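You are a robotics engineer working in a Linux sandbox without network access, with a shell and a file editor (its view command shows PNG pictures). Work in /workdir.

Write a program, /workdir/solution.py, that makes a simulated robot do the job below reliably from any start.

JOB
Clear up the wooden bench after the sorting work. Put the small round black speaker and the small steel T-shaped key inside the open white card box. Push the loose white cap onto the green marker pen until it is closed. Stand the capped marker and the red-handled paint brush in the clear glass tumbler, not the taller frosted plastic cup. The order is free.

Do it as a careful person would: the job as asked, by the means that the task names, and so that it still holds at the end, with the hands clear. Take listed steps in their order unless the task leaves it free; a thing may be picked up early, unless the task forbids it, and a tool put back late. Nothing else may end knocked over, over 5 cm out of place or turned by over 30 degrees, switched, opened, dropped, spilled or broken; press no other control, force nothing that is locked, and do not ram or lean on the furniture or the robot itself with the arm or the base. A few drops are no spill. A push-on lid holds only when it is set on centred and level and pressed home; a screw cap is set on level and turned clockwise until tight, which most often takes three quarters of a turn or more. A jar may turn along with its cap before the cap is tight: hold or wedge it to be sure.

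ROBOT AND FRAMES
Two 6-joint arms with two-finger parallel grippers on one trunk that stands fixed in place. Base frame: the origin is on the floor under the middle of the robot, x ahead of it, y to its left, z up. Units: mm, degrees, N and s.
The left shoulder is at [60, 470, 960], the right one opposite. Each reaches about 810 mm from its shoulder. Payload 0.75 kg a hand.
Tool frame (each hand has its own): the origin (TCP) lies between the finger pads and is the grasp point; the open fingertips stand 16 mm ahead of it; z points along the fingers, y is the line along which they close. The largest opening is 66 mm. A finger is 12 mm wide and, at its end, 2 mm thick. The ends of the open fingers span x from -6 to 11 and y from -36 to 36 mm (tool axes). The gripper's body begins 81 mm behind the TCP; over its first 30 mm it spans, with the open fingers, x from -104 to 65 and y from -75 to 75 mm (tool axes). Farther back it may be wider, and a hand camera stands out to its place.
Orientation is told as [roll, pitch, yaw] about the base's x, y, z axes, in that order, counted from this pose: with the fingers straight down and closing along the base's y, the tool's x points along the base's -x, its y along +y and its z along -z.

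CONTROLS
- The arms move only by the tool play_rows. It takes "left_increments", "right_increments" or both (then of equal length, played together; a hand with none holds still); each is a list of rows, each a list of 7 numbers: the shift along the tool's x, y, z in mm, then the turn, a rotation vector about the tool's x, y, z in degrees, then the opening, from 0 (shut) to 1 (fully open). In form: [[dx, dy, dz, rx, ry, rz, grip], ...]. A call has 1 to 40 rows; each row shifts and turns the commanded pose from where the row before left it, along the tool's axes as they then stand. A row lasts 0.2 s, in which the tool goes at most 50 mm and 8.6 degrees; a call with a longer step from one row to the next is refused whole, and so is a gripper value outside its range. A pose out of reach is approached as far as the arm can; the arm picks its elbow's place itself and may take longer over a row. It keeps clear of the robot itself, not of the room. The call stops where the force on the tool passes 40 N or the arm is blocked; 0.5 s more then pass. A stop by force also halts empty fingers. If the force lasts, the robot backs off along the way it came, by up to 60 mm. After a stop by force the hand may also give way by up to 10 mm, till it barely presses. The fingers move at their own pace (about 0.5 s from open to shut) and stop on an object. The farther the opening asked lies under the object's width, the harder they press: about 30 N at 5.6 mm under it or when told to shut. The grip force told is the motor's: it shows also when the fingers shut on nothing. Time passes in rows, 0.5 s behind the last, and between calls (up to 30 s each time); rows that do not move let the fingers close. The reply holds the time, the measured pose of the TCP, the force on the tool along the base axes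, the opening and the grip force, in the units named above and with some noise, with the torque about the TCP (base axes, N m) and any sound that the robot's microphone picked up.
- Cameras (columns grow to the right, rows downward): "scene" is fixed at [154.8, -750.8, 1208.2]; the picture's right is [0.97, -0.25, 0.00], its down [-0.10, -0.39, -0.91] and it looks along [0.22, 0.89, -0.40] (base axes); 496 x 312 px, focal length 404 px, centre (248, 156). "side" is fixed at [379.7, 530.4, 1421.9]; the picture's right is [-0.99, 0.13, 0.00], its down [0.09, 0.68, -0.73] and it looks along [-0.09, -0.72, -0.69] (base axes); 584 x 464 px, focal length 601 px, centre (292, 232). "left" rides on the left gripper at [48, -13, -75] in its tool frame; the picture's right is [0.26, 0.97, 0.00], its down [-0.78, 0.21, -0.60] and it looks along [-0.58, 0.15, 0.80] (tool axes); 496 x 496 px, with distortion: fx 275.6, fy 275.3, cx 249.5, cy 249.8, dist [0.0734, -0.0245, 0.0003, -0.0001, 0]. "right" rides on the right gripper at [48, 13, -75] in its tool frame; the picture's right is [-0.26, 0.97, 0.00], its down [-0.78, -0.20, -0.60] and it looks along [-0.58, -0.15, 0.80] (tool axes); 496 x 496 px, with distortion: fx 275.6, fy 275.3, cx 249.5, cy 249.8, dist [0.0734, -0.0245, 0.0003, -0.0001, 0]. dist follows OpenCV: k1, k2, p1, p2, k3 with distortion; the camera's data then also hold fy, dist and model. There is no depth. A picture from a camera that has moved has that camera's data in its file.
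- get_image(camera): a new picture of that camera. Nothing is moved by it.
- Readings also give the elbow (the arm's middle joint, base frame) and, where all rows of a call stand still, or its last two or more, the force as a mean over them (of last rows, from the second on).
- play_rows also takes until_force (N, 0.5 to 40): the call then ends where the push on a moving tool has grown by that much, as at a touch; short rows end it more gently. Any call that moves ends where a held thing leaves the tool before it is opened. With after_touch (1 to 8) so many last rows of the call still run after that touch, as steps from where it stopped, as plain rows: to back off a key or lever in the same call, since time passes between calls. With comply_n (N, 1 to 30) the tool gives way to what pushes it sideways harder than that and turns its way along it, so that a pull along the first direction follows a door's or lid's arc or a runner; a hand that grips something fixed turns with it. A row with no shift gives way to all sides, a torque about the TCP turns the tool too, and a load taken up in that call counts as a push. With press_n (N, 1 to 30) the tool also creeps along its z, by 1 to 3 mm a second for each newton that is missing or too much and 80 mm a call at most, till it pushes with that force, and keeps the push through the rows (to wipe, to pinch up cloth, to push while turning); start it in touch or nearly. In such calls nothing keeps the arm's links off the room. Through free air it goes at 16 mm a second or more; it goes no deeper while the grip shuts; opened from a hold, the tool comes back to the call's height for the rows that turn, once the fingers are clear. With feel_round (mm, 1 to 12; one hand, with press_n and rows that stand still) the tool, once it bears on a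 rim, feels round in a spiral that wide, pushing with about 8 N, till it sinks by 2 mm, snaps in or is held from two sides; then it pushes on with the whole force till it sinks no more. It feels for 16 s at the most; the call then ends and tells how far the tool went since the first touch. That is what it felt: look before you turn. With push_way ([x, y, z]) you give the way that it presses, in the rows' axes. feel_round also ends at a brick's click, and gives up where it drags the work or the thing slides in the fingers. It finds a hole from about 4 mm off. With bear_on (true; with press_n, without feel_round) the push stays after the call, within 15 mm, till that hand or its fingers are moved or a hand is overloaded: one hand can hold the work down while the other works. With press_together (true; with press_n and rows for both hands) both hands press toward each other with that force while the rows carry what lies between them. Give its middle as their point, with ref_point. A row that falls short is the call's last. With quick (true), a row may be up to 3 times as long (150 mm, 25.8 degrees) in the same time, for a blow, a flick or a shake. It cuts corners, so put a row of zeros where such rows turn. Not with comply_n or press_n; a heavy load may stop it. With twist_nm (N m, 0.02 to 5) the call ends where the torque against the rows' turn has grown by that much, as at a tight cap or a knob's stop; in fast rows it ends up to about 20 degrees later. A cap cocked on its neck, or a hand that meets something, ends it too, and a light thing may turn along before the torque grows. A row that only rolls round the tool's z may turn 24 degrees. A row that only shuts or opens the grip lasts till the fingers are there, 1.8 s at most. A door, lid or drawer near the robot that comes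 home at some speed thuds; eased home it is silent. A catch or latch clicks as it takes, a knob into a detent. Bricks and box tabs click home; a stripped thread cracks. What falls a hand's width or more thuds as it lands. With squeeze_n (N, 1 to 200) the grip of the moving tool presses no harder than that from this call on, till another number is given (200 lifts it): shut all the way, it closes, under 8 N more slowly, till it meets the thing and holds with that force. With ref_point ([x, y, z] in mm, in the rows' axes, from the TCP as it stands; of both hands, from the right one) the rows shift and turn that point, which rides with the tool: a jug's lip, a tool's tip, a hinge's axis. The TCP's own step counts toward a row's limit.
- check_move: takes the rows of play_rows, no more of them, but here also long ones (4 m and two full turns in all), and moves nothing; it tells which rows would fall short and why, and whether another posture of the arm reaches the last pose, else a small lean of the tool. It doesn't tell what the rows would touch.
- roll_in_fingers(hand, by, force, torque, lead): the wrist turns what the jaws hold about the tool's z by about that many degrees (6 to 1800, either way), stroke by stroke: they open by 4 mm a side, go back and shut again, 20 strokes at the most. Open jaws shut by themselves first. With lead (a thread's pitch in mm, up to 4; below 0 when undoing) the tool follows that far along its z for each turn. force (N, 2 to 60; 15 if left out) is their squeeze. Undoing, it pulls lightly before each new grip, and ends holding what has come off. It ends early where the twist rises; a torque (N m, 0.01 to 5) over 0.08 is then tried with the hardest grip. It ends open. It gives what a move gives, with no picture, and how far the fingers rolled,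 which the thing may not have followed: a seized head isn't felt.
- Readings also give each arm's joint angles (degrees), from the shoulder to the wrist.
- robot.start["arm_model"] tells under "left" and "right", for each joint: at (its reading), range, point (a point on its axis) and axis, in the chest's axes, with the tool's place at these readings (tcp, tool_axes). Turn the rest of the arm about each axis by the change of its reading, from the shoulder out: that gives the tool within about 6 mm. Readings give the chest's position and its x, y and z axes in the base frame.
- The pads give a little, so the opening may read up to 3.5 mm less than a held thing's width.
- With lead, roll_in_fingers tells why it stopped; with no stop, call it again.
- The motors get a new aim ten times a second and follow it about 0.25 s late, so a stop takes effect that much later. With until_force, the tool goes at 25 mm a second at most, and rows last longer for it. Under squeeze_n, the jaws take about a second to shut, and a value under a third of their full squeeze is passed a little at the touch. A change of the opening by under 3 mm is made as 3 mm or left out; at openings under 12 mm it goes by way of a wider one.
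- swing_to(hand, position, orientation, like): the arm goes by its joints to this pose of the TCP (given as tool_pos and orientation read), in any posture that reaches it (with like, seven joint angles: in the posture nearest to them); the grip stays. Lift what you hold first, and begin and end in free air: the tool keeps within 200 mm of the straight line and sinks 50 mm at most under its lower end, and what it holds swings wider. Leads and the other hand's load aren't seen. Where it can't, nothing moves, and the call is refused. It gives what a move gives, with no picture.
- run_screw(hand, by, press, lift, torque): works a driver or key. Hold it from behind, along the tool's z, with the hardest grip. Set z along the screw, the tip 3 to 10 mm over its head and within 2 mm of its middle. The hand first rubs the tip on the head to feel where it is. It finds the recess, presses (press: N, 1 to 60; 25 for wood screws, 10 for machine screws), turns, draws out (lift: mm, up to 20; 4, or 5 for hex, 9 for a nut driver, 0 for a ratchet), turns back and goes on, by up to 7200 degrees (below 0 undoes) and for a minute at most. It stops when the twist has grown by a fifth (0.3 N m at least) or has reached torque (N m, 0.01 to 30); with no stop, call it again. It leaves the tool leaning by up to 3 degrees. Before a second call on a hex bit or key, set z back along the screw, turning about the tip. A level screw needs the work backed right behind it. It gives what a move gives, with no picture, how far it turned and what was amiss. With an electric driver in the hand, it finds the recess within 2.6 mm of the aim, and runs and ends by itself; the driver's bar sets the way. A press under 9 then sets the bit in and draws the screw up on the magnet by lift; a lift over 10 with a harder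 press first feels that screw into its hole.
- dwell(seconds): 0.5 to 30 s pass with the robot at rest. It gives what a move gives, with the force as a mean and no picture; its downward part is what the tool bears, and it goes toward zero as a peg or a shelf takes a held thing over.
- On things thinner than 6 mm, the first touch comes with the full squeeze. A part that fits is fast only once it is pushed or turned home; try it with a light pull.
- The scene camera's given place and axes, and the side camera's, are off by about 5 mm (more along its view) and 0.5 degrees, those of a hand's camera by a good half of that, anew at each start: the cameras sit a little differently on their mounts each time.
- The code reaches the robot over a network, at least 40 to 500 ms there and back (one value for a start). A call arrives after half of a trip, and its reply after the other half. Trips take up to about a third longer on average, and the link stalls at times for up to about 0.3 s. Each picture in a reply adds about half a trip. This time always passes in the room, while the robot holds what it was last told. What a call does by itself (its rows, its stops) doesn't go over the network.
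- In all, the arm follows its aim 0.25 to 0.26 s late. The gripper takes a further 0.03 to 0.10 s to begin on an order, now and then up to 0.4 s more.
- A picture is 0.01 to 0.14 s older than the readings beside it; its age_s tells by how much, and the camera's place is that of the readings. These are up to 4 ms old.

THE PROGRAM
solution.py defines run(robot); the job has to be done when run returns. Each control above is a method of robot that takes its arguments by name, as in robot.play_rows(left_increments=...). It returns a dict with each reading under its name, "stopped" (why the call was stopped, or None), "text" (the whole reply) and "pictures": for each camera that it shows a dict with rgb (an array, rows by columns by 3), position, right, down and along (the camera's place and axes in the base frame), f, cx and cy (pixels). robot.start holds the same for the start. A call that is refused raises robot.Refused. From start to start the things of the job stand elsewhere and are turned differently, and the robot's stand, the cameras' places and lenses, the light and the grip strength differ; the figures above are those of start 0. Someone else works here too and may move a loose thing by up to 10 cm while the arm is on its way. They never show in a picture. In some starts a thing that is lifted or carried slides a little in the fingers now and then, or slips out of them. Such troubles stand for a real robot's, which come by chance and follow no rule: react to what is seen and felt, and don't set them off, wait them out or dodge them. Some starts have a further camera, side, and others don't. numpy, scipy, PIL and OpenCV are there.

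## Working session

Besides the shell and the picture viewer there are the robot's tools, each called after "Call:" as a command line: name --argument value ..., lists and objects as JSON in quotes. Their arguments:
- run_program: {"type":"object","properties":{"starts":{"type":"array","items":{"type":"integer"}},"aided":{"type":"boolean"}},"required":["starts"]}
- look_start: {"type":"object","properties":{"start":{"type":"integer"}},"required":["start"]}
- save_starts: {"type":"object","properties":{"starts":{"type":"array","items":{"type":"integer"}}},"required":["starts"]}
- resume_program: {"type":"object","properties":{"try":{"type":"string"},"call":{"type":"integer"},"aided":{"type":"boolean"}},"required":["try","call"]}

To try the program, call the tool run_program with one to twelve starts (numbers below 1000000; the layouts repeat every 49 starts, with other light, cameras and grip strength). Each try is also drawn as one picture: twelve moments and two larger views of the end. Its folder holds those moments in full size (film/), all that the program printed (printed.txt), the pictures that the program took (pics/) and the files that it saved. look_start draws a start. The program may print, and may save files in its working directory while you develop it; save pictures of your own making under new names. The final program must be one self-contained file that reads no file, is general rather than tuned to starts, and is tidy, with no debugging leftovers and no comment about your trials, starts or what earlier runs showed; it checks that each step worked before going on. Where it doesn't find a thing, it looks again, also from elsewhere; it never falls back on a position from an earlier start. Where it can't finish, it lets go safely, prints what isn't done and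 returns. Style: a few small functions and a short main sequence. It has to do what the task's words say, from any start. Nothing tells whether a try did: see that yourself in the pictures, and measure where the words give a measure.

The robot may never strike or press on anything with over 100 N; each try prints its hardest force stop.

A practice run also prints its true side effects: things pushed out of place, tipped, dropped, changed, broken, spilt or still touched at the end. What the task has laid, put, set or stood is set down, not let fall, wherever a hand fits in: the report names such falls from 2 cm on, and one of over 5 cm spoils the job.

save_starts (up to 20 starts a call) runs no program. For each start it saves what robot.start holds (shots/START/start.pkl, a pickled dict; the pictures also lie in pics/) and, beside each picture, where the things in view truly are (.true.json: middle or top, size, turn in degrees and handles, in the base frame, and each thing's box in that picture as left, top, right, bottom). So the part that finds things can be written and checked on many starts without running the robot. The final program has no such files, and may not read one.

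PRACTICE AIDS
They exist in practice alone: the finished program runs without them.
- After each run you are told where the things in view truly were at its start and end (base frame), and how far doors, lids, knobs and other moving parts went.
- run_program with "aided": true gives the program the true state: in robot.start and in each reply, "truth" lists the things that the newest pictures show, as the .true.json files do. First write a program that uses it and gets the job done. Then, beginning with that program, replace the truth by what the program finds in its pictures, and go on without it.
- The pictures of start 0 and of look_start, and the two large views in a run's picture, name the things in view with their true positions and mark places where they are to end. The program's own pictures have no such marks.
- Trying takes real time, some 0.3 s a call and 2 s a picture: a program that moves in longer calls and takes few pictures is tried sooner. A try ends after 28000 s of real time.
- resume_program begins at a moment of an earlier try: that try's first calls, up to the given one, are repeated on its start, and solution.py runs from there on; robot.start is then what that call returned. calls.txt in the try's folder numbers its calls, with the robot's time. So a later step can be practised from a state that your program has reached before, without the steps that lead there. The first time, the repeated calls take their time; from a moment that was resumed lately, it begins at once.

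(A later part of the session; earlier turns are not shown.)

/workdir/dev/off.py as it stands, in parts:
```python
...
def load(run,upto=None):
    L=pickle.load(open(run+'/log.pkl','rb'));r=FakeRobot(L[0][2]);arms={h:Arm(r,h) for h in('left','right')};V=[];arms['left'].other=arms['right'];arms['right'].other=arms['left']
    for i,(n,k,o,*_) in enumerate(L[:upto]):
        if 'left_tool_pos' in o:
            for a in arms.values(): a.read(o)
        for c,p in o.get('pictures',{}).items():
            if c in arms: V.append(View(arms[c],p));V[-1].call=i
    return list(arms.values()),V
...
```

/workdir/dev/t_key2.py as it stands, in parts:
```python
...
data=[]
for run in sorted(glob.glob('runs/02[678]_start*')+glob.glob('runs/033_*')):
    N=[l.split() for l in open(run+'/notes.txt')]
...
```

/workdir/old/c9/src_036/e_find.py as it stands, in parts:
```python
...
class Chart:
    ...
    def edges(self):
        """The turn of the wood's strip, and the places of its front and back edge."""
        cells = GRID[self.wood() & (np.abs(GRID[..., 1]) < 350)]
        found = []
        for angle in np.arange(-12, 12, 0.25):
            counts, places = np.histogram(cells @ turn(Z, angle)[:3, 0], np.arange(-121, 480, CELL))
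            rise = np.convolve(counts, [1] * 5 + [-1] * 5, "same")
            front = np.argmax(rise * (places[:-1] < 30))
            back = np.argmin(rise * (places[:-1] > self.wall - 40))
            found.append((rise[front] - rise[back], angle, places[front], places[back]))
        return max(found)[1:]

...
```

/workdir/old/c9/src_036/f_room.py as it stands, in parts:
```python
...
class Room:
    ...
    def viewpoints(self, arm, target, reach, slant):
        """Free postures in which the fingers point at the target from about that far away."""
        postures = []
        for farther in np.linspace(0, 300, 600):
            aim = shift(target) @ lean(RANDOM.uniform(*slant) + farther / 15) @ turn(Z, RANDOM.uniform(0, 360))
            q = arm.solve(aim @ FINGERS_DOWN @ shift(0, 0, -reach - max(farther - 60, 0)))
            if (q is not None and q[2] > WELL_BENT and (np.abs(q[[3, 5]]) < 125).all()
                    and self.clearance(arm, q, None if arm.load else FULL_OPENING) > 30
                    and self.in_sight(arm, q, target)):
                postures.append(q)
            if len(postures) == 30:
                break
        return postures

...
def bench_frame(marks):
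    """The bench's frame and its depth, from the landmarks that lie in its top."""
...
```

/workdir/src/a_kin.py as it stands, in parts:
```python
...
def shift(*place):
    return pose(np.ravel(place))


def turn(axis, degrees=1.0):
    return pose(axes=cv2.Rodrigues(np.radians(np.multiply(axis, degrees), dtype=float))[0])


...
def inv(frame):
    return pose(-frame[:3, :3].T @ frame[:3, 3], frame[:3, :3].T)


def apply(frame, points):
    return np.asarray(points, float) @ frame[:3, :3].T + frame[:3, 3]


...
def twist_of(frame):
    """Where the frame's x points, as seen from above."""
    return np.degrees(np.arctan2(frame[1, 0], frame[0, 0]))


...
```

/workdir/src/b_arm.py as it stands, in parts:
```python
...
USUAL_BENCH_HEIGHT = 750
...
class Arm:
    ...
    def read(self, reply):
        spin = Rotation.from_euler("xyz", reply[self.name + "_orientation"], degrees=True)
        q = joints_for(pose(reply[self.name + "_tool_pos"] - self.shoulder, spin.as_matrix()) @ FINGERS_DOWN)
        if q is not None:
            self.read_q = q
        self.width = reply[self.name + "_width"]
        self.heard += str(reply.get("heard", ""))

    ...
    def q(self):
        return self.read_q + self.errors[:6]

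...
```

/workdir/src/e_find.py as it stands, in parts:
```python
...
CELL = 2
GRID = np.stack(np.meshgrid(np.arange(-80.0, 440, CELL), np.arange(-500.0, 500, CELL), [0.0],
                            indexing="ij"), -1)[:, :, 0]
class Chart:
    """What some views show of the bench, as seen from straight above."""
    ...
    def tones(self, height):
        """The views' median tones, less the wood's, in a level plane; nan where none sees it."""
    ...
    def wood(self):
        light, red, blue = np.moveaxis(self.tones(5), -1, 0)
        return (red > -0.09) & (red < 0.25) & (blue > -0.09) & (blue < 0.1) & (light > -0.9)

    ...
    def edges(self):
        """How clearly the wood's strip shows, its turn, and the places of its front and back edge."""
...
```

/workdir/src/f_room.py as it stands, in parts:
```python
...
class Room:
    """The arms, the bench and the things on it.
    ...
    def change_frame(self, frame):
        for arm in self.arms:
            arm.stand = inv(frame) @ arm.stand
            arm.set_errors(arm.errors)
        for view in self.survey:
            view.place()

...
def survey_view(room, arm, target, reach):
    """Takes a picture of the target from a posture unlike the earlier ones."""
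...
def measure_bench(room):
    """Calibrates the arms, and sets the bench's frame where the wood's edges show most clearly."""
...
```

```bash
cd /workdir && cat src/f_room.py && cat dev/t_frame2.py dev/t_frame3.py dev/t_frame4.py
```

```text
# ---------------------------------------------------------------- the room and ways through it

CLUTTER_HEIGHT = 30


class Room:
    """The arms, the bench and the things on it.

    The bench's frame has z up from its top and x from its front edge toward the wall.
    """

    def __init__(self, robot):
        self.robot = robot
        self.arms = [Arm(robot, "left"), Arm(robot, "right")]
        self.arms[0].other, self.arms[1].other = self.arms[::-1]
        self.wall = 480.0
        self.survey, self.clutter = [], None
        self.things = make_things()
        self.lean_zone = Thing("lean zone", [Part(None, 0, 185, 29, 100), Part(None, 185, 185.1, 100, 1)], [UPRIGHT])

    def __getitem__(self, name):
        return next(thing for thing in self.things if thing.name == name)

    def change_frame(self, frame):
        for arm in self.arms:
            arm.stand = inv(frame) @ arm.stand
            arm.set_errors(arm.errors)
        for view in self.survey:
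            view.place()

    def picture(self, arm):
        picture = self.robot.get_image(camera=arm.name)["pictures"][arm.name]
        return View(arm, picture)

    def clearance(self, arm, q, opening=None, touching=()):
        """The least distance from the arm and its load to what it is not meant to touch."""
        balls = arm.balls(q, max(arm.width, arm.opening) if opening is None else opening)
        balls, other = np.vstack([arm.load_balls(q), balls]), arm.other
        centres, radii = balls[:, :3], balls[:, 3]
        low = -len(PALM_BALLS) - 7 if "bench" in touching else 0
        robot = (moved(arm.stand, TRUNK_BALLS) if "other arm" in touching
                 else np.vstack([other.as_obstacle(), other.load_balls(other.q)]))
        return min((self.wall - centres[:, 0] - radii).min(), (centres[:, 2] - radii)[low:].min() - CLUTTER_HEIGHT,
                   between(balls, robot), between(balls[:-7], arm.upper_balls(q)),
                   *((thing.distance(centres) - radii).min() for thing in self.standing(touching)))

    def route(self, arm, goal):
        """Joint angles to pass through on a free way to the goal; it is tight only near its ends."""
        ends = (arm.tool, self.clearance(arm, arm.q) - 4), (arm.tool_at(goal), max(self.clearance(arm, goal), 0) - 4)

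        def spare(q):
            tool = arm.tool_at(q)
            return self.clearance(arm, q) - min(20, *(least + 0.15 * sum(gap(tool, end)) for end, least in ends))

        def free(a, b):
            steps = np.linspace(a, b, int(np.abs((b - a) * [2, 2, 2, 1, 1, 1]).max() / 4) + 2)
            return all(spare(q) > 0 for q in RANDOM.permutation(steps))

        if free(arm.q, goal):
            return [goal]
        trees = [[arm.q]], [[goal]]
        for spread in np.resize(np.geomspace(3, 40, 100), 600):
            via = arm.q + RANDOM.uniform() * (goal - arm.q) + RANDOM.normal(0, spread, 6)
            via = np.clip(via - [0, spread / 2, 0, 0, 0, 0], JOINT_LOW, JOINT_HIGH)
            if via[2] < WELL_BENT or spare(via) < 8:
                continue
            ways = [min(tree, key=lambda way: np.linalg.norm(way[-1] - via)) for tree in trees]
            joined = [free(way[-1], via) for way in ways]
            if all(joined):
                return ways[0][1:] + [via] + ways[1][::-1]
            for tree, way in itertools.compress(zip(trees, ways), joined):
                tree.append(way + [via])
        raise Trouble(f"the {arm.name} arm finds no free way")

    def travel(self, arm, goal):
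        """Takes the arm to these joint angles by a free way."""
        if goal is None:
            raise Trouble(f"a pose is out of the {arm.name} arm's reach")
        stops = [arm.q] + self.route(arm, goal)
        stopped = arm.follow([q for a, b in zip(stops, stops[1:]) for q in arm.arc(a, b)])
        if stopped or gap(arm.tool, arm.tool_at(goal))[0] > 30:
            raise Trouble(f"the {arm.name} arm was stopped on its way: {stopped}")

    def rise(self, arm):
        """Lifts the hand by a little, slanting away from what stands near and keeping the elbow bent."""
        def room_on_way(goal):
            return np.mean([-np.inf if q is None else min(self.clearance(arm, q, touching=["bench"]), 20)
                            + min(q[2], WELL_BENT) for q in arm.line(arm.tool, goal, 12)])

        across = (20, 0) if arm.tool[0, 3] < 60 else (0, 20, -20)
        arm.glide(max((shift(x, y, 55) @ arm.tool for x in across for y in (0, -20, 20)), key=room_on_way), 12)

    def park(self, arm):
        """Takes the arm out of the way to its own side; a load stays over the bench."""
        side = np.sign(arm.shoulder[1])
        goal = arm.solve(arm.stand @ shift(290, side * 380, 1060) @ FINGERS_DOWN)
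        if arm.load:
            goal = nearest(arm, self.viewpoints(arm, [110, side * 230, 0], 110, (0, 25)) or [goal])
        if np.abs(goal - arm.q).max() > 5:
            self.travel(arm, goal)

    def in_sight(self, arm, q, target):
        """Whether the hand's camera has a free line to the target in this posture."""
        line = np.linspace(apply(arm.tool_at(q), CAMERA_PLACE), target, 25)[:-1]
        robot = arm.other.as_obstacle()
        apart = [thing for thing in self.standing() if np.hypot(*(thing.middle - target)[:2]) > 60]
        return ((cdist(line, robot[:, :3]) > robot[:, 3] + 10).all()
                and all(thing.distance(line).min() > 15 for thing in apart))

    def viewpoints(self, arm, target, reach, slant):
        """Free postures in which the fingers point at the target from about that far away."""
        postures = []
        for farther in np.linspace(0, 300, 600):
            aim = shift(target) @ lean(RANDOM.uniform(*slant) + farther / 15) @ turn(Z, RANDOM.uniform(0, 360))
            q = arm.solve(aim @ FINGERS_DOWN @ shift(0, 0, -reach - max(farther - 60, 0)))
            if (q is not None and q[2] > WELL_BENT and (np.abs(q[[0, 3, 5]]) < [95, 125, 125]).all()
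                    and self.clearance(arm, q, None if arm.load else FULL_OPENING) > 30
                    and self.in_sight(arm, q, target)):
                postures.append(q)
            if len(postures) == 30:
                break
        return postures

    def holder(self, thing):
        return next((arm for arm in self.arms if arm.load is thing), None)

    def relocate(self, thing, at):
        """Gives the thing a new pose; what it holds has gone along."""
        for each in self.standing([thing]):
            if isinstance(thing, Vessel) and thing.holds(each):
                each.pose = at @ inv(thing.pose) @ each.pose
        thing.pose = at

    def standing(self, but=()):
        """The things that are known to be on the bench."""
        return [thing for thing in (*self.things, self.lean_zone) if thing.pose is not None and thing not in but]


def by_reach(room, *things):
    return sorted(room.arms, key=lambda arm: sum(np.linalg.norm(arm.base[:3, 3] - thing.middle) for thing in things))


def nearest(arm, postures):
    return postures[cdist(postures, [arm.q]).argmin()]


def survey_view(room, arm, target, reach):
    """Takes a picture of the target from a posture unlike the earlier ones."""
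    earlier = [view.read_q for view in room.survey if view.arm is arm] or [arm.q]
    postures = room.viewpoints(arm, target, reach, (5, 30))
    if postures:
        novelty = cdist(postures, earlier).min(1) - 0.25 * cdist(postures, [arm.q])[:, 0]
        room.travel(arm, postures[novelty.argmax()])
        room.survey.append(room.picture(arm))


def bench_top(marks):
    """A level frame in the bench's top, and the landmarks that lie in that."""
    heights = marks[np.abs(marks[:, 2] + 40) < 140, 2]
    level = heights[np.argmax((np.abs(heights[:, None] - heights) < 4).sum(1))]
    ones, plane = np.c_[marks[:, :2], np.ones(len(marks))], np.array([0, 0, level])
    for tolerance in (8, 5, 3, 2, 2):
        top = np.abs(ones @ plane - marks[:, 2]) < tolerance
        plane = np.linalg.lstsq(ones[top], marks[top, 2], rcond=None)[0]
    level = shift(0, 0, plane[2]) @ turn(np.degrees([plane[1], -plane[0], 0]))
    flat = apply(inv(level), marks[top])
    return level, flat[cKDTree(flat).query(flat, 4)[0][:, -1] < 45]


def measure_bench(room):
    """Calibrates the arms, and sets the bench's frame where the wood's edges show most clearly."""
    level, marks = bench_top(calibrate(room.arms, room.survey))
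    found = []
    for angle in range(-60, 61, 20):
        near, far = np.percentile(marks @ turn(Z, angle)[:3, 0], [0.2, 99.8])
        frame = level @ turn(Z, angle) @ shift(near * X)
        room.change_frame(frame)
        clearness, spin, front, back = Chart(room.survey, far - near).edges()
        room.change_frame(inv(frame))
        found.append(((frame @ turn(Z, spin) @ shift(front * X), back - front), clearness))
    note("bench", [f[1] for f in found])
    frame, room.wall = best_fit(found)[0]
    room.change_frame(frame)


def park_both(room):
    for arm in room.arms:
        room.park(arm)


def survey(room):
    """Looks over the bench, and from the pictures calibrates the arms and measures the bench."""
    park_both(room)
    for arm, side in zip(room.arms, (1, -1)):
        for along in (200, 120, 40, 0, 80, 160):
            survey_view(room, arm, apply(arm.stand, [450, side * along, USUAL_BENCH_HEIGHT]), 330)
        room.park(arm)
    measure_bench(room)
    for arm, side in zip(room.arms, (1, -1)):
        for along in (300, 220, 140, 60, -20, -100, 20, 180):
            survey_view(room, arm, [room.wall * RANDOM.uniform(0.25, 0.6), side * along, 0], 230)
        room.park(arm)
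    measure_bench(room)


exec(open('dev/off.py').read())
N=[]
def note(*a): N.append(a)
runs=['runs/038_start214','runs/033_start165','runs/020_start18']+sorted(glob.glob('runs/036_*'))+sorted(glob.glob('runs/038_*'))[1:]
for run in runs[int(sys.argv[1])::2]:
    arms,V=load(run);room=Room(arms[0].robot);room.arms=arms;st,er,wall=pickle.load(open(run+'/cal.pkl','rb'))
    for n in (14,30):
        room.survey=V[2:n];room.change_frame(np.eye(4));t=time.time()
        measure_bench(room);D=st@inv(arms[0].stand);print(run[5:],n,D[[0,2],3].round(1),round(twist_of(D),1),room.wall,wall,np.array(N[-1][1]),round(time.time()-t),flush=True)
exec(open('dev/off.py').read())
runs=['runs/038_start214','runs/033_start165','runs/020_start18','runs/007_start18','runs/038_start215','runs/038_start216','runs/038_start217','runs/036_start208']
out={}
for run in runs:
    try: arms,V=load(run)
    except Exception as e: print(run,e);continue
    room=Room(arms[0].robot);room.arms=arms;room.survey=V[2:14];st,er,wall=pickle.load(open(run+'/cal.pkl','rb'))
    marks=calibrate(arms,room.survey);arms[0].robot=arms[1].robot=room.robot=None
    out[run]=(arms,room.survey,marks,st,wall)
pickle.dump(out,open('/tmp/first.pkl','wb'))
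exec(open('dev/off.py').read())
D=pickle.load(open('/tmp/first.pkl','rb'));ims=[]
for run,(arms,V,marks,st,wall) in D.items():
    room=Room.__new__(Room);room.arms,room.survey=arms,V
    level,flat=bench_top(marks)
    frames=[turn(Z,a) for a in np.arange(-85,85,.25)];spans=np.array([np.percentile(flat@f[:3,0],[.2,99.8]) for f in frames]);b=np.argmin(spans[:,1]-spans[:,0])
    room.change_frame(level@frames[b]@shift(spans[b,0]*X));c=Chart(V,np.ptp(spans[b]));t=c.tones(5)
    im=np.nan_to_num(np.clip(128+t*[80,400,400],0,255)).astype('u1');w=(c.wood()*200+55*np.isfinite(t[...,0])).astype('u1')[...,None].repeat(3,2)
    ims.append(np.vstack([im[::-1,::-1],w[::-1,::-1]]))
sheet('v/p.png',ims,4,440)
```

```bash
cd /workdir && sed -n 90,200p src/e_find.py; sed -n 150,200p old/c9/src_036/f_room.py; cat dev/off.py; ls -la /tmp/first.pkl
```

```text
def fit_on_bench(thing, guess, views, spread, tipping=0):
    middle = apply(guess, thing.centre)
    return fit(thing, guess, views, shift(middle), [spread, spread, tipping, tipping, tipping, 1.5 * spread])


# ---------------------------------------------------------------- searching the bench

CELL = 2
GRID = np.stack(np.meshgrid(np.arange(-80.0, 440, CELL), np.arange(-500.0, 500, CELL), [0.0],
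                            indexing="ij"), -1)[:, :, 0]


class Chart:
    """What some views show of the bench, as seen from straight above."""

    def __init__(self, views, wall):
        self.views, self.wall, self.levels = views, wall, {}

    def tones(self, height):
        """The views' median tones, less the wood's, in a level plane; nan where none sees it."""
        if height not in self.levels:
            layers = [np.full(GRID.shape, np.nan, np.float32)]
            for view in self.views:
                tones, free = view.sample(view.project(GRID + height * Z))
                free &= np.linalg.norm(GRID - view.eye, axis=-1) < 2 * view.eye[2]
                wood = free & (GRID[..., 0] > 0) & (GRID[..., 0] < self.wall)
                if wood.sum() > 500:
                    layers.append(np.where(free[..., None], tones - np.median(tones[wood], 0), np.nan))
            middle = np.isfinite(layers).sum(0, keepdims=True) // 2
            self.levels[height] = np.take_along_axis(np.sort(layers, 0), middle, 0)[0]
        return self.levels[height]

    def ink(self, ink, height):
        """How much, from 0 to 1, each cell shows this ink on something of that height."""
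        if ink.endswith("line") or ink == "steel":
            light = np.nan_to_num(self.tones(height if height > 20 else 5)[..., 0])
            thin = cv2.MORPH_TOPHAT if ink == "light line" else cv2.MORPH_BLACKHAT
            return np.clip(4 * cv2.morphologyEx(light, thin, np.ones((5, 5))), 0, 1)
        amounts = []
        for level in (5, min(height, 58) if height > 20 else 5):
            light, red, blue = np.moveaxis(np.nan_to_num(self.tones(level)), -1, 0)
            amounts.append({"dark": (-light - 0.1) / 0.55, "red": red / 0.7, "green": -red / 0.7,
                            "pale": np.minimum((blue - red) / 0.18, 1.5 + 2 * light)}[ink])
        return np.clip(np.minimum(*amounts), 0, 1)

    def wood(self):
        light, red, blue = np.moveaxis(self.tones(5), -1, 0)
        return (red > -0.09) & (red < 0.25) & (blue > -0.09) & (blue < 0.1) & (light > -0.9)

    def clutter(self, things):
        """The cells that show neither wood nor one of these things, as a search tree."""
        cells = GRID[ndimage.binary_opening(~self.wood(), np.ones((3, 3))) & (GRID[..., 0] > 20)]
        for thing in things:
            cells = cells[thing.distance(cells) > 20]
        return cKDTree(cells[:, :2])

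    def edges(self):
        """How clearly the wood's strip shows, its turn, and the places of its front and back edge."""
        cells = GRID[self.wood() & (np.abs(GRID[..., 1]) < 350)]
        found = []
        for angle in np.arange(-12, 12, 0.25):
            counts, places = np.histogram(cells @ turn(Z, angle)[:3, 0], np.arange(-121, 480, CELL))
            rise = np.convolve(counts, [1] * 5 + [-1] * 5, "same")
            front = np.argmax(rise * (places[:-1] < 30))
            back = np.argmin(rise * (places[:-1] > self.wall - 40))
            found.append((rise[front] - rise[back], angle, places[front], places[back]))
        return max(found)

    def candidates(self, thing, rest, count=6):
        """The poses in this rest at which the chart looks most like the thing."""
        height = round(apply(rest, thing.points)[:, 2].max())
        maps = {part.ink: self.ink(part.ink, height) for part in thing.parts if part.ink not in (None, "hole")}
        spins = [turn(Z, angle) @ rest for angle in range(0, max(thing.turns, 1), 10)]
        scores = np.array([[cv2.filter2D(shown, -1, stencil(thing, at, ink)) for ink, shown in maps.items()]
                           for at in spins])
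        scores = (scores.mean(1) + scores.min(1)) / 2
        on_bench = (GRID[..., 0] > -8) & (GRID[..., 0] < self.wall - 5) & (np.abs(GRID[..., 1]) < 440)
        best = np.where(on_bench, scores.max(0), 0)
        for _ in range(count):
            cell = np.unravel_index(best.argmax(), best.shape)
            if best[cell] > 0.1:
                yield shift(GRID[cell]) @ spins[scores[:, cell[0], cell[1]].argmax()], best[cell]
            best[np.linalg.norm(GRID - GRID[cell], axis=-1) < 25] = 0


def stencil(thing, at, ink):
    """A filter that answers with 1 to the top view of this ink's parts and to nothing around them."""
    half = int(np.abs(apply(at, thing.points)[:, :2]).max() / CELL) + 5
    inside = np.zeros((2 * half + 1,) * 2, np.uint8)
    for part in thing.parts:
        if part.ink == ink:
            hull = cv2.convexHull((16 * (apply(at, part.corners)[:, 1::-1] / CELL + half)).astype(np.int32))
            if ink.endswith("line"):
                cv2.polylines(inside, [hull], True, 255, 1, cv2.LINE_AA, 4)
            else:
                cv2.fillConvexPoly(inside, hull, 255, cv2.LINE_8, 4)
    around = cv2.dilate(inside, np.ones((9, 9))) - cv2.dilate(inside, np.ones((3, 3)))
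    return inside / inside.sum() - 1.5 * around / around.sum()


def best_views(views, thing, at):
    """The few views that show this pose fully and from nearest."""
    points = apply(at, thing.samples)
    worth = [view.shows(points).mean() ** 3 / np.linalg.norm(view.eye - points[0])
             for view in views]
    return [views[k] for k in np.argsort(worth)[-5:]]


    postures = room.viewpoints(arm, target, reach, (5, 30))
    if postures:
        novelty = cdist(postures, earlier).min(1) - 0.25 * cdist(postures, [arm.q])[:, 0]
        room.travel(arm, postures[novelty.argmax()])
        room.survey.append(room.picture(arm))


def bench_frame(marks):
    """The bench's frame and its depth, from the landmarks that lie in its top."""
    heights = marks[np.abs(marks[:, 2] + 40) < 140, 2]
    level = heights[np.argmax((np.abs(heights[:, None] - heights) < 4).sum(1))]
    ones, plane = np.c_[marks[:, :2], np.ones(len(marks))], np.array([0, 0, level])
    for tolerance in (8, 5, 3, 2, 2):
        top = np.abs(ones @ plane - marks[:, 2]) < tolerance
        plane = np.linalg.lstsq(ones[top], marks[top, 2], rcond=None)[0]
    level = shift(0, 0, plane[2]) @ turn(np.degrees([plane[1], -plane[0], 0]))
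    flat = apply(inv(level), marks[top])
    flat = flat[cKDTree(flat).query(flat, 4)[0][:, -1] < 45]
    frames = [turn(Z, angle) for angle in np.arange(-85, 85, 0.25)]
    spans = np.array([np.percentile(flat @ frame[:3, 0], [0.2, 99.8]) for frame in frames])
    best = np.argmin(spans[:, 1] - spans[:, 0])
    return level @ frames[best] @ shift(spans[best, 0] * X), np.ptp(spans[best])


def measure_bench(room):
    frame, room.wall = bench_frame(calibrate(room.arms, room.survey))
    room.change_frame(frame)
    angle, front, back = Chart(room.survey, room.wall).edges()
    room.change_frame(turn(Z, angle) @ shift(front * X))
    room.wall = back - front


def park_both(room):
    for arm in room.arms:
        room.park(arm)


def survey(room):
    """Looks over the bench, and from the pictures calibrates the arms and measures the bench."""
    park_both(room)
    for arm, side in zip(room.arms, (1, -1)):
        for along in (200, 120, 40, 0, 80, 160):
            survey_view(room, arm, [450, side * along, 0], 330)
        room.park(arm)
    measure_bench(room)
    for arm, side in zip(room.arms, (1, -1)):
        for along in (300, 220, 140, 60, -20, -100, 20, 180):
            survey_view(room, arm, [room.wall * RANDOM.uniform(0.25, 0.6), side * along, 0], 230)
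        room.park(arm)
    measure_bench(room)

import re,sys,pickle,time,glob;sys.path.insert(0,"/workdir")
exec(''.join(open(f).read() for f in sorted(glob.glob('src/*.py'))))
np.set_printoptions(linewidth=200,suppress=True,precision=2)
class FakeRobot:
    def __init__(s,start): s.start=start
def load(run,upto=None):
    L=pickle.load(open(run+'/log.pkl','rb'));r=FakeRobot(L[0][2]);arms={h:Arm(r,h) for h in('left','right')};V=[];arms['left'].other=arms['right'];arms['right'].other=arms['left']
    for i,(n,k,o,*_) in enumerate(L[:upto]):
        if 'left_tool_pos' in o:
            for a in arms.values(): a.read(o)
        for c,p in o.get('pictures',{}).items():
            if c in arms: V.append(View(arms[c],p));V[-1].call=i
    return list(arms.values()),V
def ortho(v,F,w,h,k,gam=1,step=10):
    u,t=np.meshgrid(np.arange(w[0],w[1],1/k),np.arange(h[0],h[1],1/k))
    px=v.project(apply(F,np.stack([u,t,0*u],-1))).astype('f4')
    im=cv2.remap(v.rgb,px[...,0],px[...,1],cv2.INTER_CUBIC)[:,:,::-1];im=(255*(im/255)**gam).astype('u1').copy();o=im.copy()
    for x in range(-300,300,step):
        cv2.line(o,(int((x-w[0])*k),0),(int((x-w[0])*k),2000),(0,255,255) if x%50==0 else (255,255,0),1)
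        cv2.line(o,(0,int((x-h[0])*k)),(2000,int((x-h[0])*k)),(0,255,255) if x%50==0 else (255,255,0),1)
    im=cv2.addWeighted(im,.75,o,.25,0)
    for x in range(-300,300,2*step):
        cv2.putText(im,str(x),(int((x-w[0])*k),10),0,.35,(0,0,255),1);cv2.putText(im,str(x),(0,int((x-h[0])*k)),0,.35,(0,0,255),1)
    return im
def sheet(name,ims,n,S=None):
    if S: ims=[cv2.resize(i,None,fx=S/max(i.shape[:2]),fy=S/max(i.shape[:2]),interpolation=cv2.INTER_AREA) for i in ims]
    h=max(i.shape[0] for i in ims);w=max(i.shape[1] for i in ims)
    ims=[np.pad(i,((0,h-i.shape[0]),(0,w-i.shape[1]),(0,0))) for i in ims]
    while len(ims)%n: ims.append(ims[0]*0)
    cv2.imwrite(name,np.vstack([np.hstack(ims[i:i+n]) for i in range(0,len(ims),n)]))
import os
def getroom(run,upto=None,fresh=False):
    arms,V=load(run,upto);room=Room(arms[0].robot);room.arms=arms;room.survey=V[2:]
    f=run+'/cal.pkl'
    if os.path.exists(f) and not fresh:
        st,er,room.wall=pickle.load(open(f,'rb'))
        for a,e in zip(arms,er): a.stand=st;a.set_errors(e)
        for v in V: v.place()
    else:
        measure_bench(room);pickle.dump((arms[0].stand,[a.errors for a in arms],room.wall),open(f,'wb'))
    return room
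def draw(v,items,box=None,k=2.5,gam=.7):
    im=cv2.resize((255*(v.rgb[:,:,::-1]/255)**gam).astype('u1'),None,fx=k,fy=k,interpolation=cv2.INTER_CUBIC);P=[]
    for th,at,c in items:
        for ink,p,n in outline(th,at,v):
            px=v.project(p);P.append(px)
            for x,s in zip(px,v.shows(p)): cv2.circle(im,tuple(np.rint((x+.5)*k-.5).astype(int)),1,c if s else (255,0,0),-1)
    P=np.clip(np.vstack(P),0,495);c=(P.min(0)+P.max(0))/2;h=box or max(np.ptp(P,axis=0).max()/2+15,40)
    c=np.clip(c,h,496-h) if h<248 else np.array([248,248]);a=(np.maximum(c-h,0)*k).astype(int);b=((c+h)*k).astype(int)
    return im[a[1]:b[1],a[0]:b[0]]
-rw-r--r-- 1 agent agent 378677242 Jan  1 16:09 /tmp/first.pkl
```

```bash
cd /workdir && mkdir -p old/c10 && cp -r src old/c10/src_unfinished && cp old/c9/src_036/e_find.py old/c9/src_036/f_room.py src/ && python3 - <<'E'
import re
p='src/f_room.py';s=open(p).read()
s=s.replace("(np.abs(q[[3, 5]]) < 125).all()","(np.abs(q[[0, 3, 5]]) < [95, 125, 125]).all()")
s=s.replace("survey_view(room, arm, [450, side * along, 0], 330)","survey_view(room, arm, apply(arm.stand, [450, side * along, USUAL_BENCH_HEIGHT]), 330)")
open(p,'w').write(s)
p='src/e_find.py';s=open(p).read()
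a=s.index("        cells = GRID[self.wood() & (np.abs");b=s.index("        return max(found)[1:]")
s=s[:a]+'''        slope = np.stack(np.gradient(cv2.blur(self.wood().astype(float), (5, 5))), -1)
        rim = ndimage.binary_erosion(np.isfinite(self.tones(5)[..., 0]), np.ones((7, 7))) & slope.any(-1)
        cells, slope, found = GRID[rim][:, :2], slope[rim], []
        for angle in np.arange(-40, 40, 0.25):
            across = turn(Z, angle)[:2, 0]
            rise, places = np.histogram(cells @ across, np.arange(-401, 700, CELL), weights=slope @ across)
            rise = np.convolve(rise, [1, 2, 1], "same")
            steps = np.triu(rise[:, None] - rise, NARROWEST_BENCH // CELL)
            front, back = np.unravel_index(steps.argmax(), steps.shape)
            found.append((steps.max(), angle, places[front] + CELL / 2, places[back] + CELL / 2))
'''+s[b:]
s=s.replace("CELL = 2\n","CELL = 2\nNARROWEST_BENCH = 150\n")
open(p,'w').write(s)
E
grep -n USUAL_BENCH_HEIGHT src/*.py
cat > dev/t_frame5.py <<'E'
exec(open('dev/off.py').read())
D=pickle.load(open('/tmp/first.pkl','rb'))
for run,(arms,V,marks,st,wall) in D.items():
    room=Room.__new__(Room);room.arms,room.survey=arms,V
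    frame,room.wall=bench_frame(marks);room.change_frame(frame)
    E=st@inv(arms[0].stand);print(run[5:],'marks',E[[0,2],3].round(1),round(twist_of(E),1),round(room.wall),wall)
    for k in range(2):
        t=time.time()
        angle,front,back=Chart(room.survey,room.wall).edges();room.change_frame(turn(Z,angle)@shift(front*X));room.wall=back-front
        E=st@inv(arms[0].stand);print('     ',E[[0,2],3].round(1),round(twist_of(E),1),room.wall,round(time.time()-t,1))
E
export OMP_NUM_THREADS=1; python3 dev/t_frame5.py
```

```text
src/b_arm.py:3:USUAL_BENCH_HEIGHT = 750
src/b_arm.py:25:        self.stand = shift(0, 0, -USUAL_BENCH_HEIGHT)
src/f_room.py:192:            survey_view(room, arm, apply(arm.stand, [450, side * along, USUAL_BENCH_HEIGHT]), 330)
038_start214 marks [-159.7   -1.3] -23.0 170 310
      [-9.7 -1.8] -1.8 318.0 0.6
      [ 0.3 -1.8] -0.3 312.0 0.6
033_start165 marks [-149.7    0.7] -21.3 174 310
      [-3.7  0.3] -0.5 314.0 0.5
      [-3.7  0.3] -0.5 316.0 0.5
020_start18 marks [-82.    0.9] -12.5 185 310
      [-6.  1.] -0.2 314.0 0.5
      [-6.  1.] -0.2 314.0 0.5
007_start18 marks [43.9 -0.4] 9.2 141 308
      [-4.1 -0.7] 0.5 312.0 0.5
      [-4.1 -0.7] -0.0 312.0 0.5
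038_start215 marks [16.1  0.2] 0.2 177 306
      [-1.9  0.1] -0.3 306.0 0.6
      [-1.9  0.1] -0.3 306.0 0.6
038_start216 marks [8.8 0.3] -0.3 250 308
      [0.8 0.3] -0.0 308.0 0.6
      [0.8 0.3] -0.0 308.0 0.7
038_start217 marks [12.8 -0. ] 1.2 224 302
      [-5.2  0. ] 0.5 308.0 0.6
      [-5.2  0. ] 0.5 308.0 0.5
036_start208 marks [ 7.8 -0.3] -0.0 267 304
      [-2.2 -0.3] 0.5 308.0 0.6
      [-2.2 -0.3] 0.7 308.0 0.6
```

```bash
cd /workdir && cat > dev/t_frame2.py <<'E'
exec(open('dev/off.py').read())
def note(*a): pass
runs=['runs/038_start214','runs/033_start165','runs/020_start18']+sorted(glob.glob('runs/036_*'))+sorted(glob.glob('runs/037_*'))+sorted(glob.glob('runs/038_*'))[1:]+sorted(glob.glob('runs/033_*'))
for run in runs[int(sys.argv[1])::2]:
    if not os.path.exists(run+'/cal.pkl'): continue
    arms,V=load(run);room=Room(arms[0].robot);room.arms=arms;st,er,wall=pickle.load(open(run+'/cal.pkl','rb'));o=[]
    for n in (14,30):
        room.survey=V[2:n];room.change_frame(np.eye(4));t=time.time()
        measure_bench(room);D=st@inv(arms[0].stand);o+=[D[[0,2],3].round(1),round(twist_of(D),1),room.wall,'|']
    print(run[5:],*o,wall,flush=True)
E
export OMP_NUM_THREADS=1; (timeout 560 python3 dev/t_frame2.py 0 > /tmp/a0.txt 2>&1 & timeout 560 python3 dev/t_frame2.py 1 > /tmp/a1.txt 2>&1; wait); cat /tmp/a0.txt /tmp/a1.txt
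```

```text
038_start214 [-9.7 -1.8] -1.8 318.0 | [ 3.6 -0.6] 0.5 310.0 | 310
020_start18 [-6.  1.] -0.2 314.0 | [ 0.2 -0.4] 0.2 310.0 | 310
036_start203 [-0.2 -0.7] -0.3 306.0 | [1.1 0. ] -0.2 306.0 | 308
036_start205 [ 0.7 -0.4] 0.0 306.0 | [ 0.7 -0. ] -0.0 304.0 | 304
036_start207 [-1.9  1. ] 0.3 306.0 | [-0.9  0. ] -0.0 306.0 | 304
036_start209 [ 0.2 -0.1] 0.0 306.0 | [ 1. -0.] 0.0 306.0 | 306
036_start211 [-0.8 -0. ] -0.2 310.0 | [ 1.1 -0. ] -0.5 306.0 | 306
036_start213 [-1.  -0.2] 0.3 306.0 | [1. 0.] 0.2 304.0 | 306
037_start195 [-1.5 -0.4] -0.0 308.0 | [ 1. -0.] 0.0 306.0 | 306
037_start201 [-1.1  1. ] -0.0 308.0 | [ 1. -0.] 0.0 304.0 | 306
038_start216 [0.8 0.3] -0.0 308.0 | [1. 0.] -0.0 308.0 | 308
038_start218 [-0.4 -0.8] 0.3 306.0 | [ 0.1 -0.1] 0.2 306.0 | 306
033_start165 [-3.7  0.3] -0.5 314.0 | [2.2 0.3] 0.0 310.0 | 310
033_start167 [ 1.7 -0.5] -0.5 306.0 | [-1.  -0.1] -0.2 308.0 | 308
033_start169 [-2.5  0.1] -0.0 308.0 | [-1.1 -0.1] 0.3 306.0 | 306
033_start172 [-1.  -0.7] 0.0 308.0 | [-1.  -0.1] 0.0 308.0 | 306
033_start174 [-1.3 -0.4] -0.3 308.0 | [-1. -0.] 0.0 306.0 | 306
033_start176 [-0.5  0.1] 0.2 306.0 | [ 0.1 -0. ] 0.0 306.0 | 306
033_start165 [-3.7  0.3] -0.5 314.0 | [2.2 0.3] 0.0 310.0 | 310
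036_start202 [-1.8 -0.1] 0.3 308.0 | [-0.2 -0. ] 0.2 306.0 | 304
036_start204 [-2.1 -0.3] 0.2 308.0 | [-1.  0.] 0.2 306.0 | 304
036_start206 [-0.4  0.4] 0.0 308.0 | [-1. -0.] -0.0 310.0 | 308
036_start208 [-2.2 -0.3] 0.5 308.0 | [-1. -0.] 0.5 306.0 | 304
036_start210 [ 0.2 -0.6] -0.2 308.0 | [0.3 0. ] -0.0 306.0 | 306
036_start212 [-1.  -0.6] -0.0 306.0 | [-1.5 -0. ] 0.0 308.0 | 306
037_start190 [-1.3 -0.5] 0.0 308.0 | [1. 0.] -0.0 306.0 | 308
037_start199 [-0.6 -0.7] 0.2 308.0 | [-1.  0.] 0.2 306.0 | 304
038_start215 [-1.9  0.1] -0.3 306.0 | [ 0.8 -0.1] -0.0 304.0 | 306
038_start217 [-5.2  0. ] 0.5 308.0 | [-0.5  0. ] 0.5 304.0 | 302
038_start219 [-1.8  0.4] 0.3 306.0 | [-0.9 -0. ] 0.0 306.0 | 304
033_start166 [-0.8 -0.4] 0.0 308.0 | [ 1. -0.] -0.3 306.0 | 308
033_start168 [-2.3 -0.7] 0.3 306.0 | [1. 0.] -0.0 304.0 | 306
033_start170 [-1.4 -0.7] 0.0 306.0 | [-1.   0.1] -0.0 306.0 | 304
033_start173 [-2.9  0.3] -0.0 308.0 | [-1.9 -0. ] 0.2 306.0 | 304
033_start175 [-3.   0.1] 0.3 308.0 | [1. 0.] 0.3 304.0 | 304
033_start177 [-2.2 -1. ] 0.2 310.0 | [-1. -0.] 0.3 306.0 | 304
```

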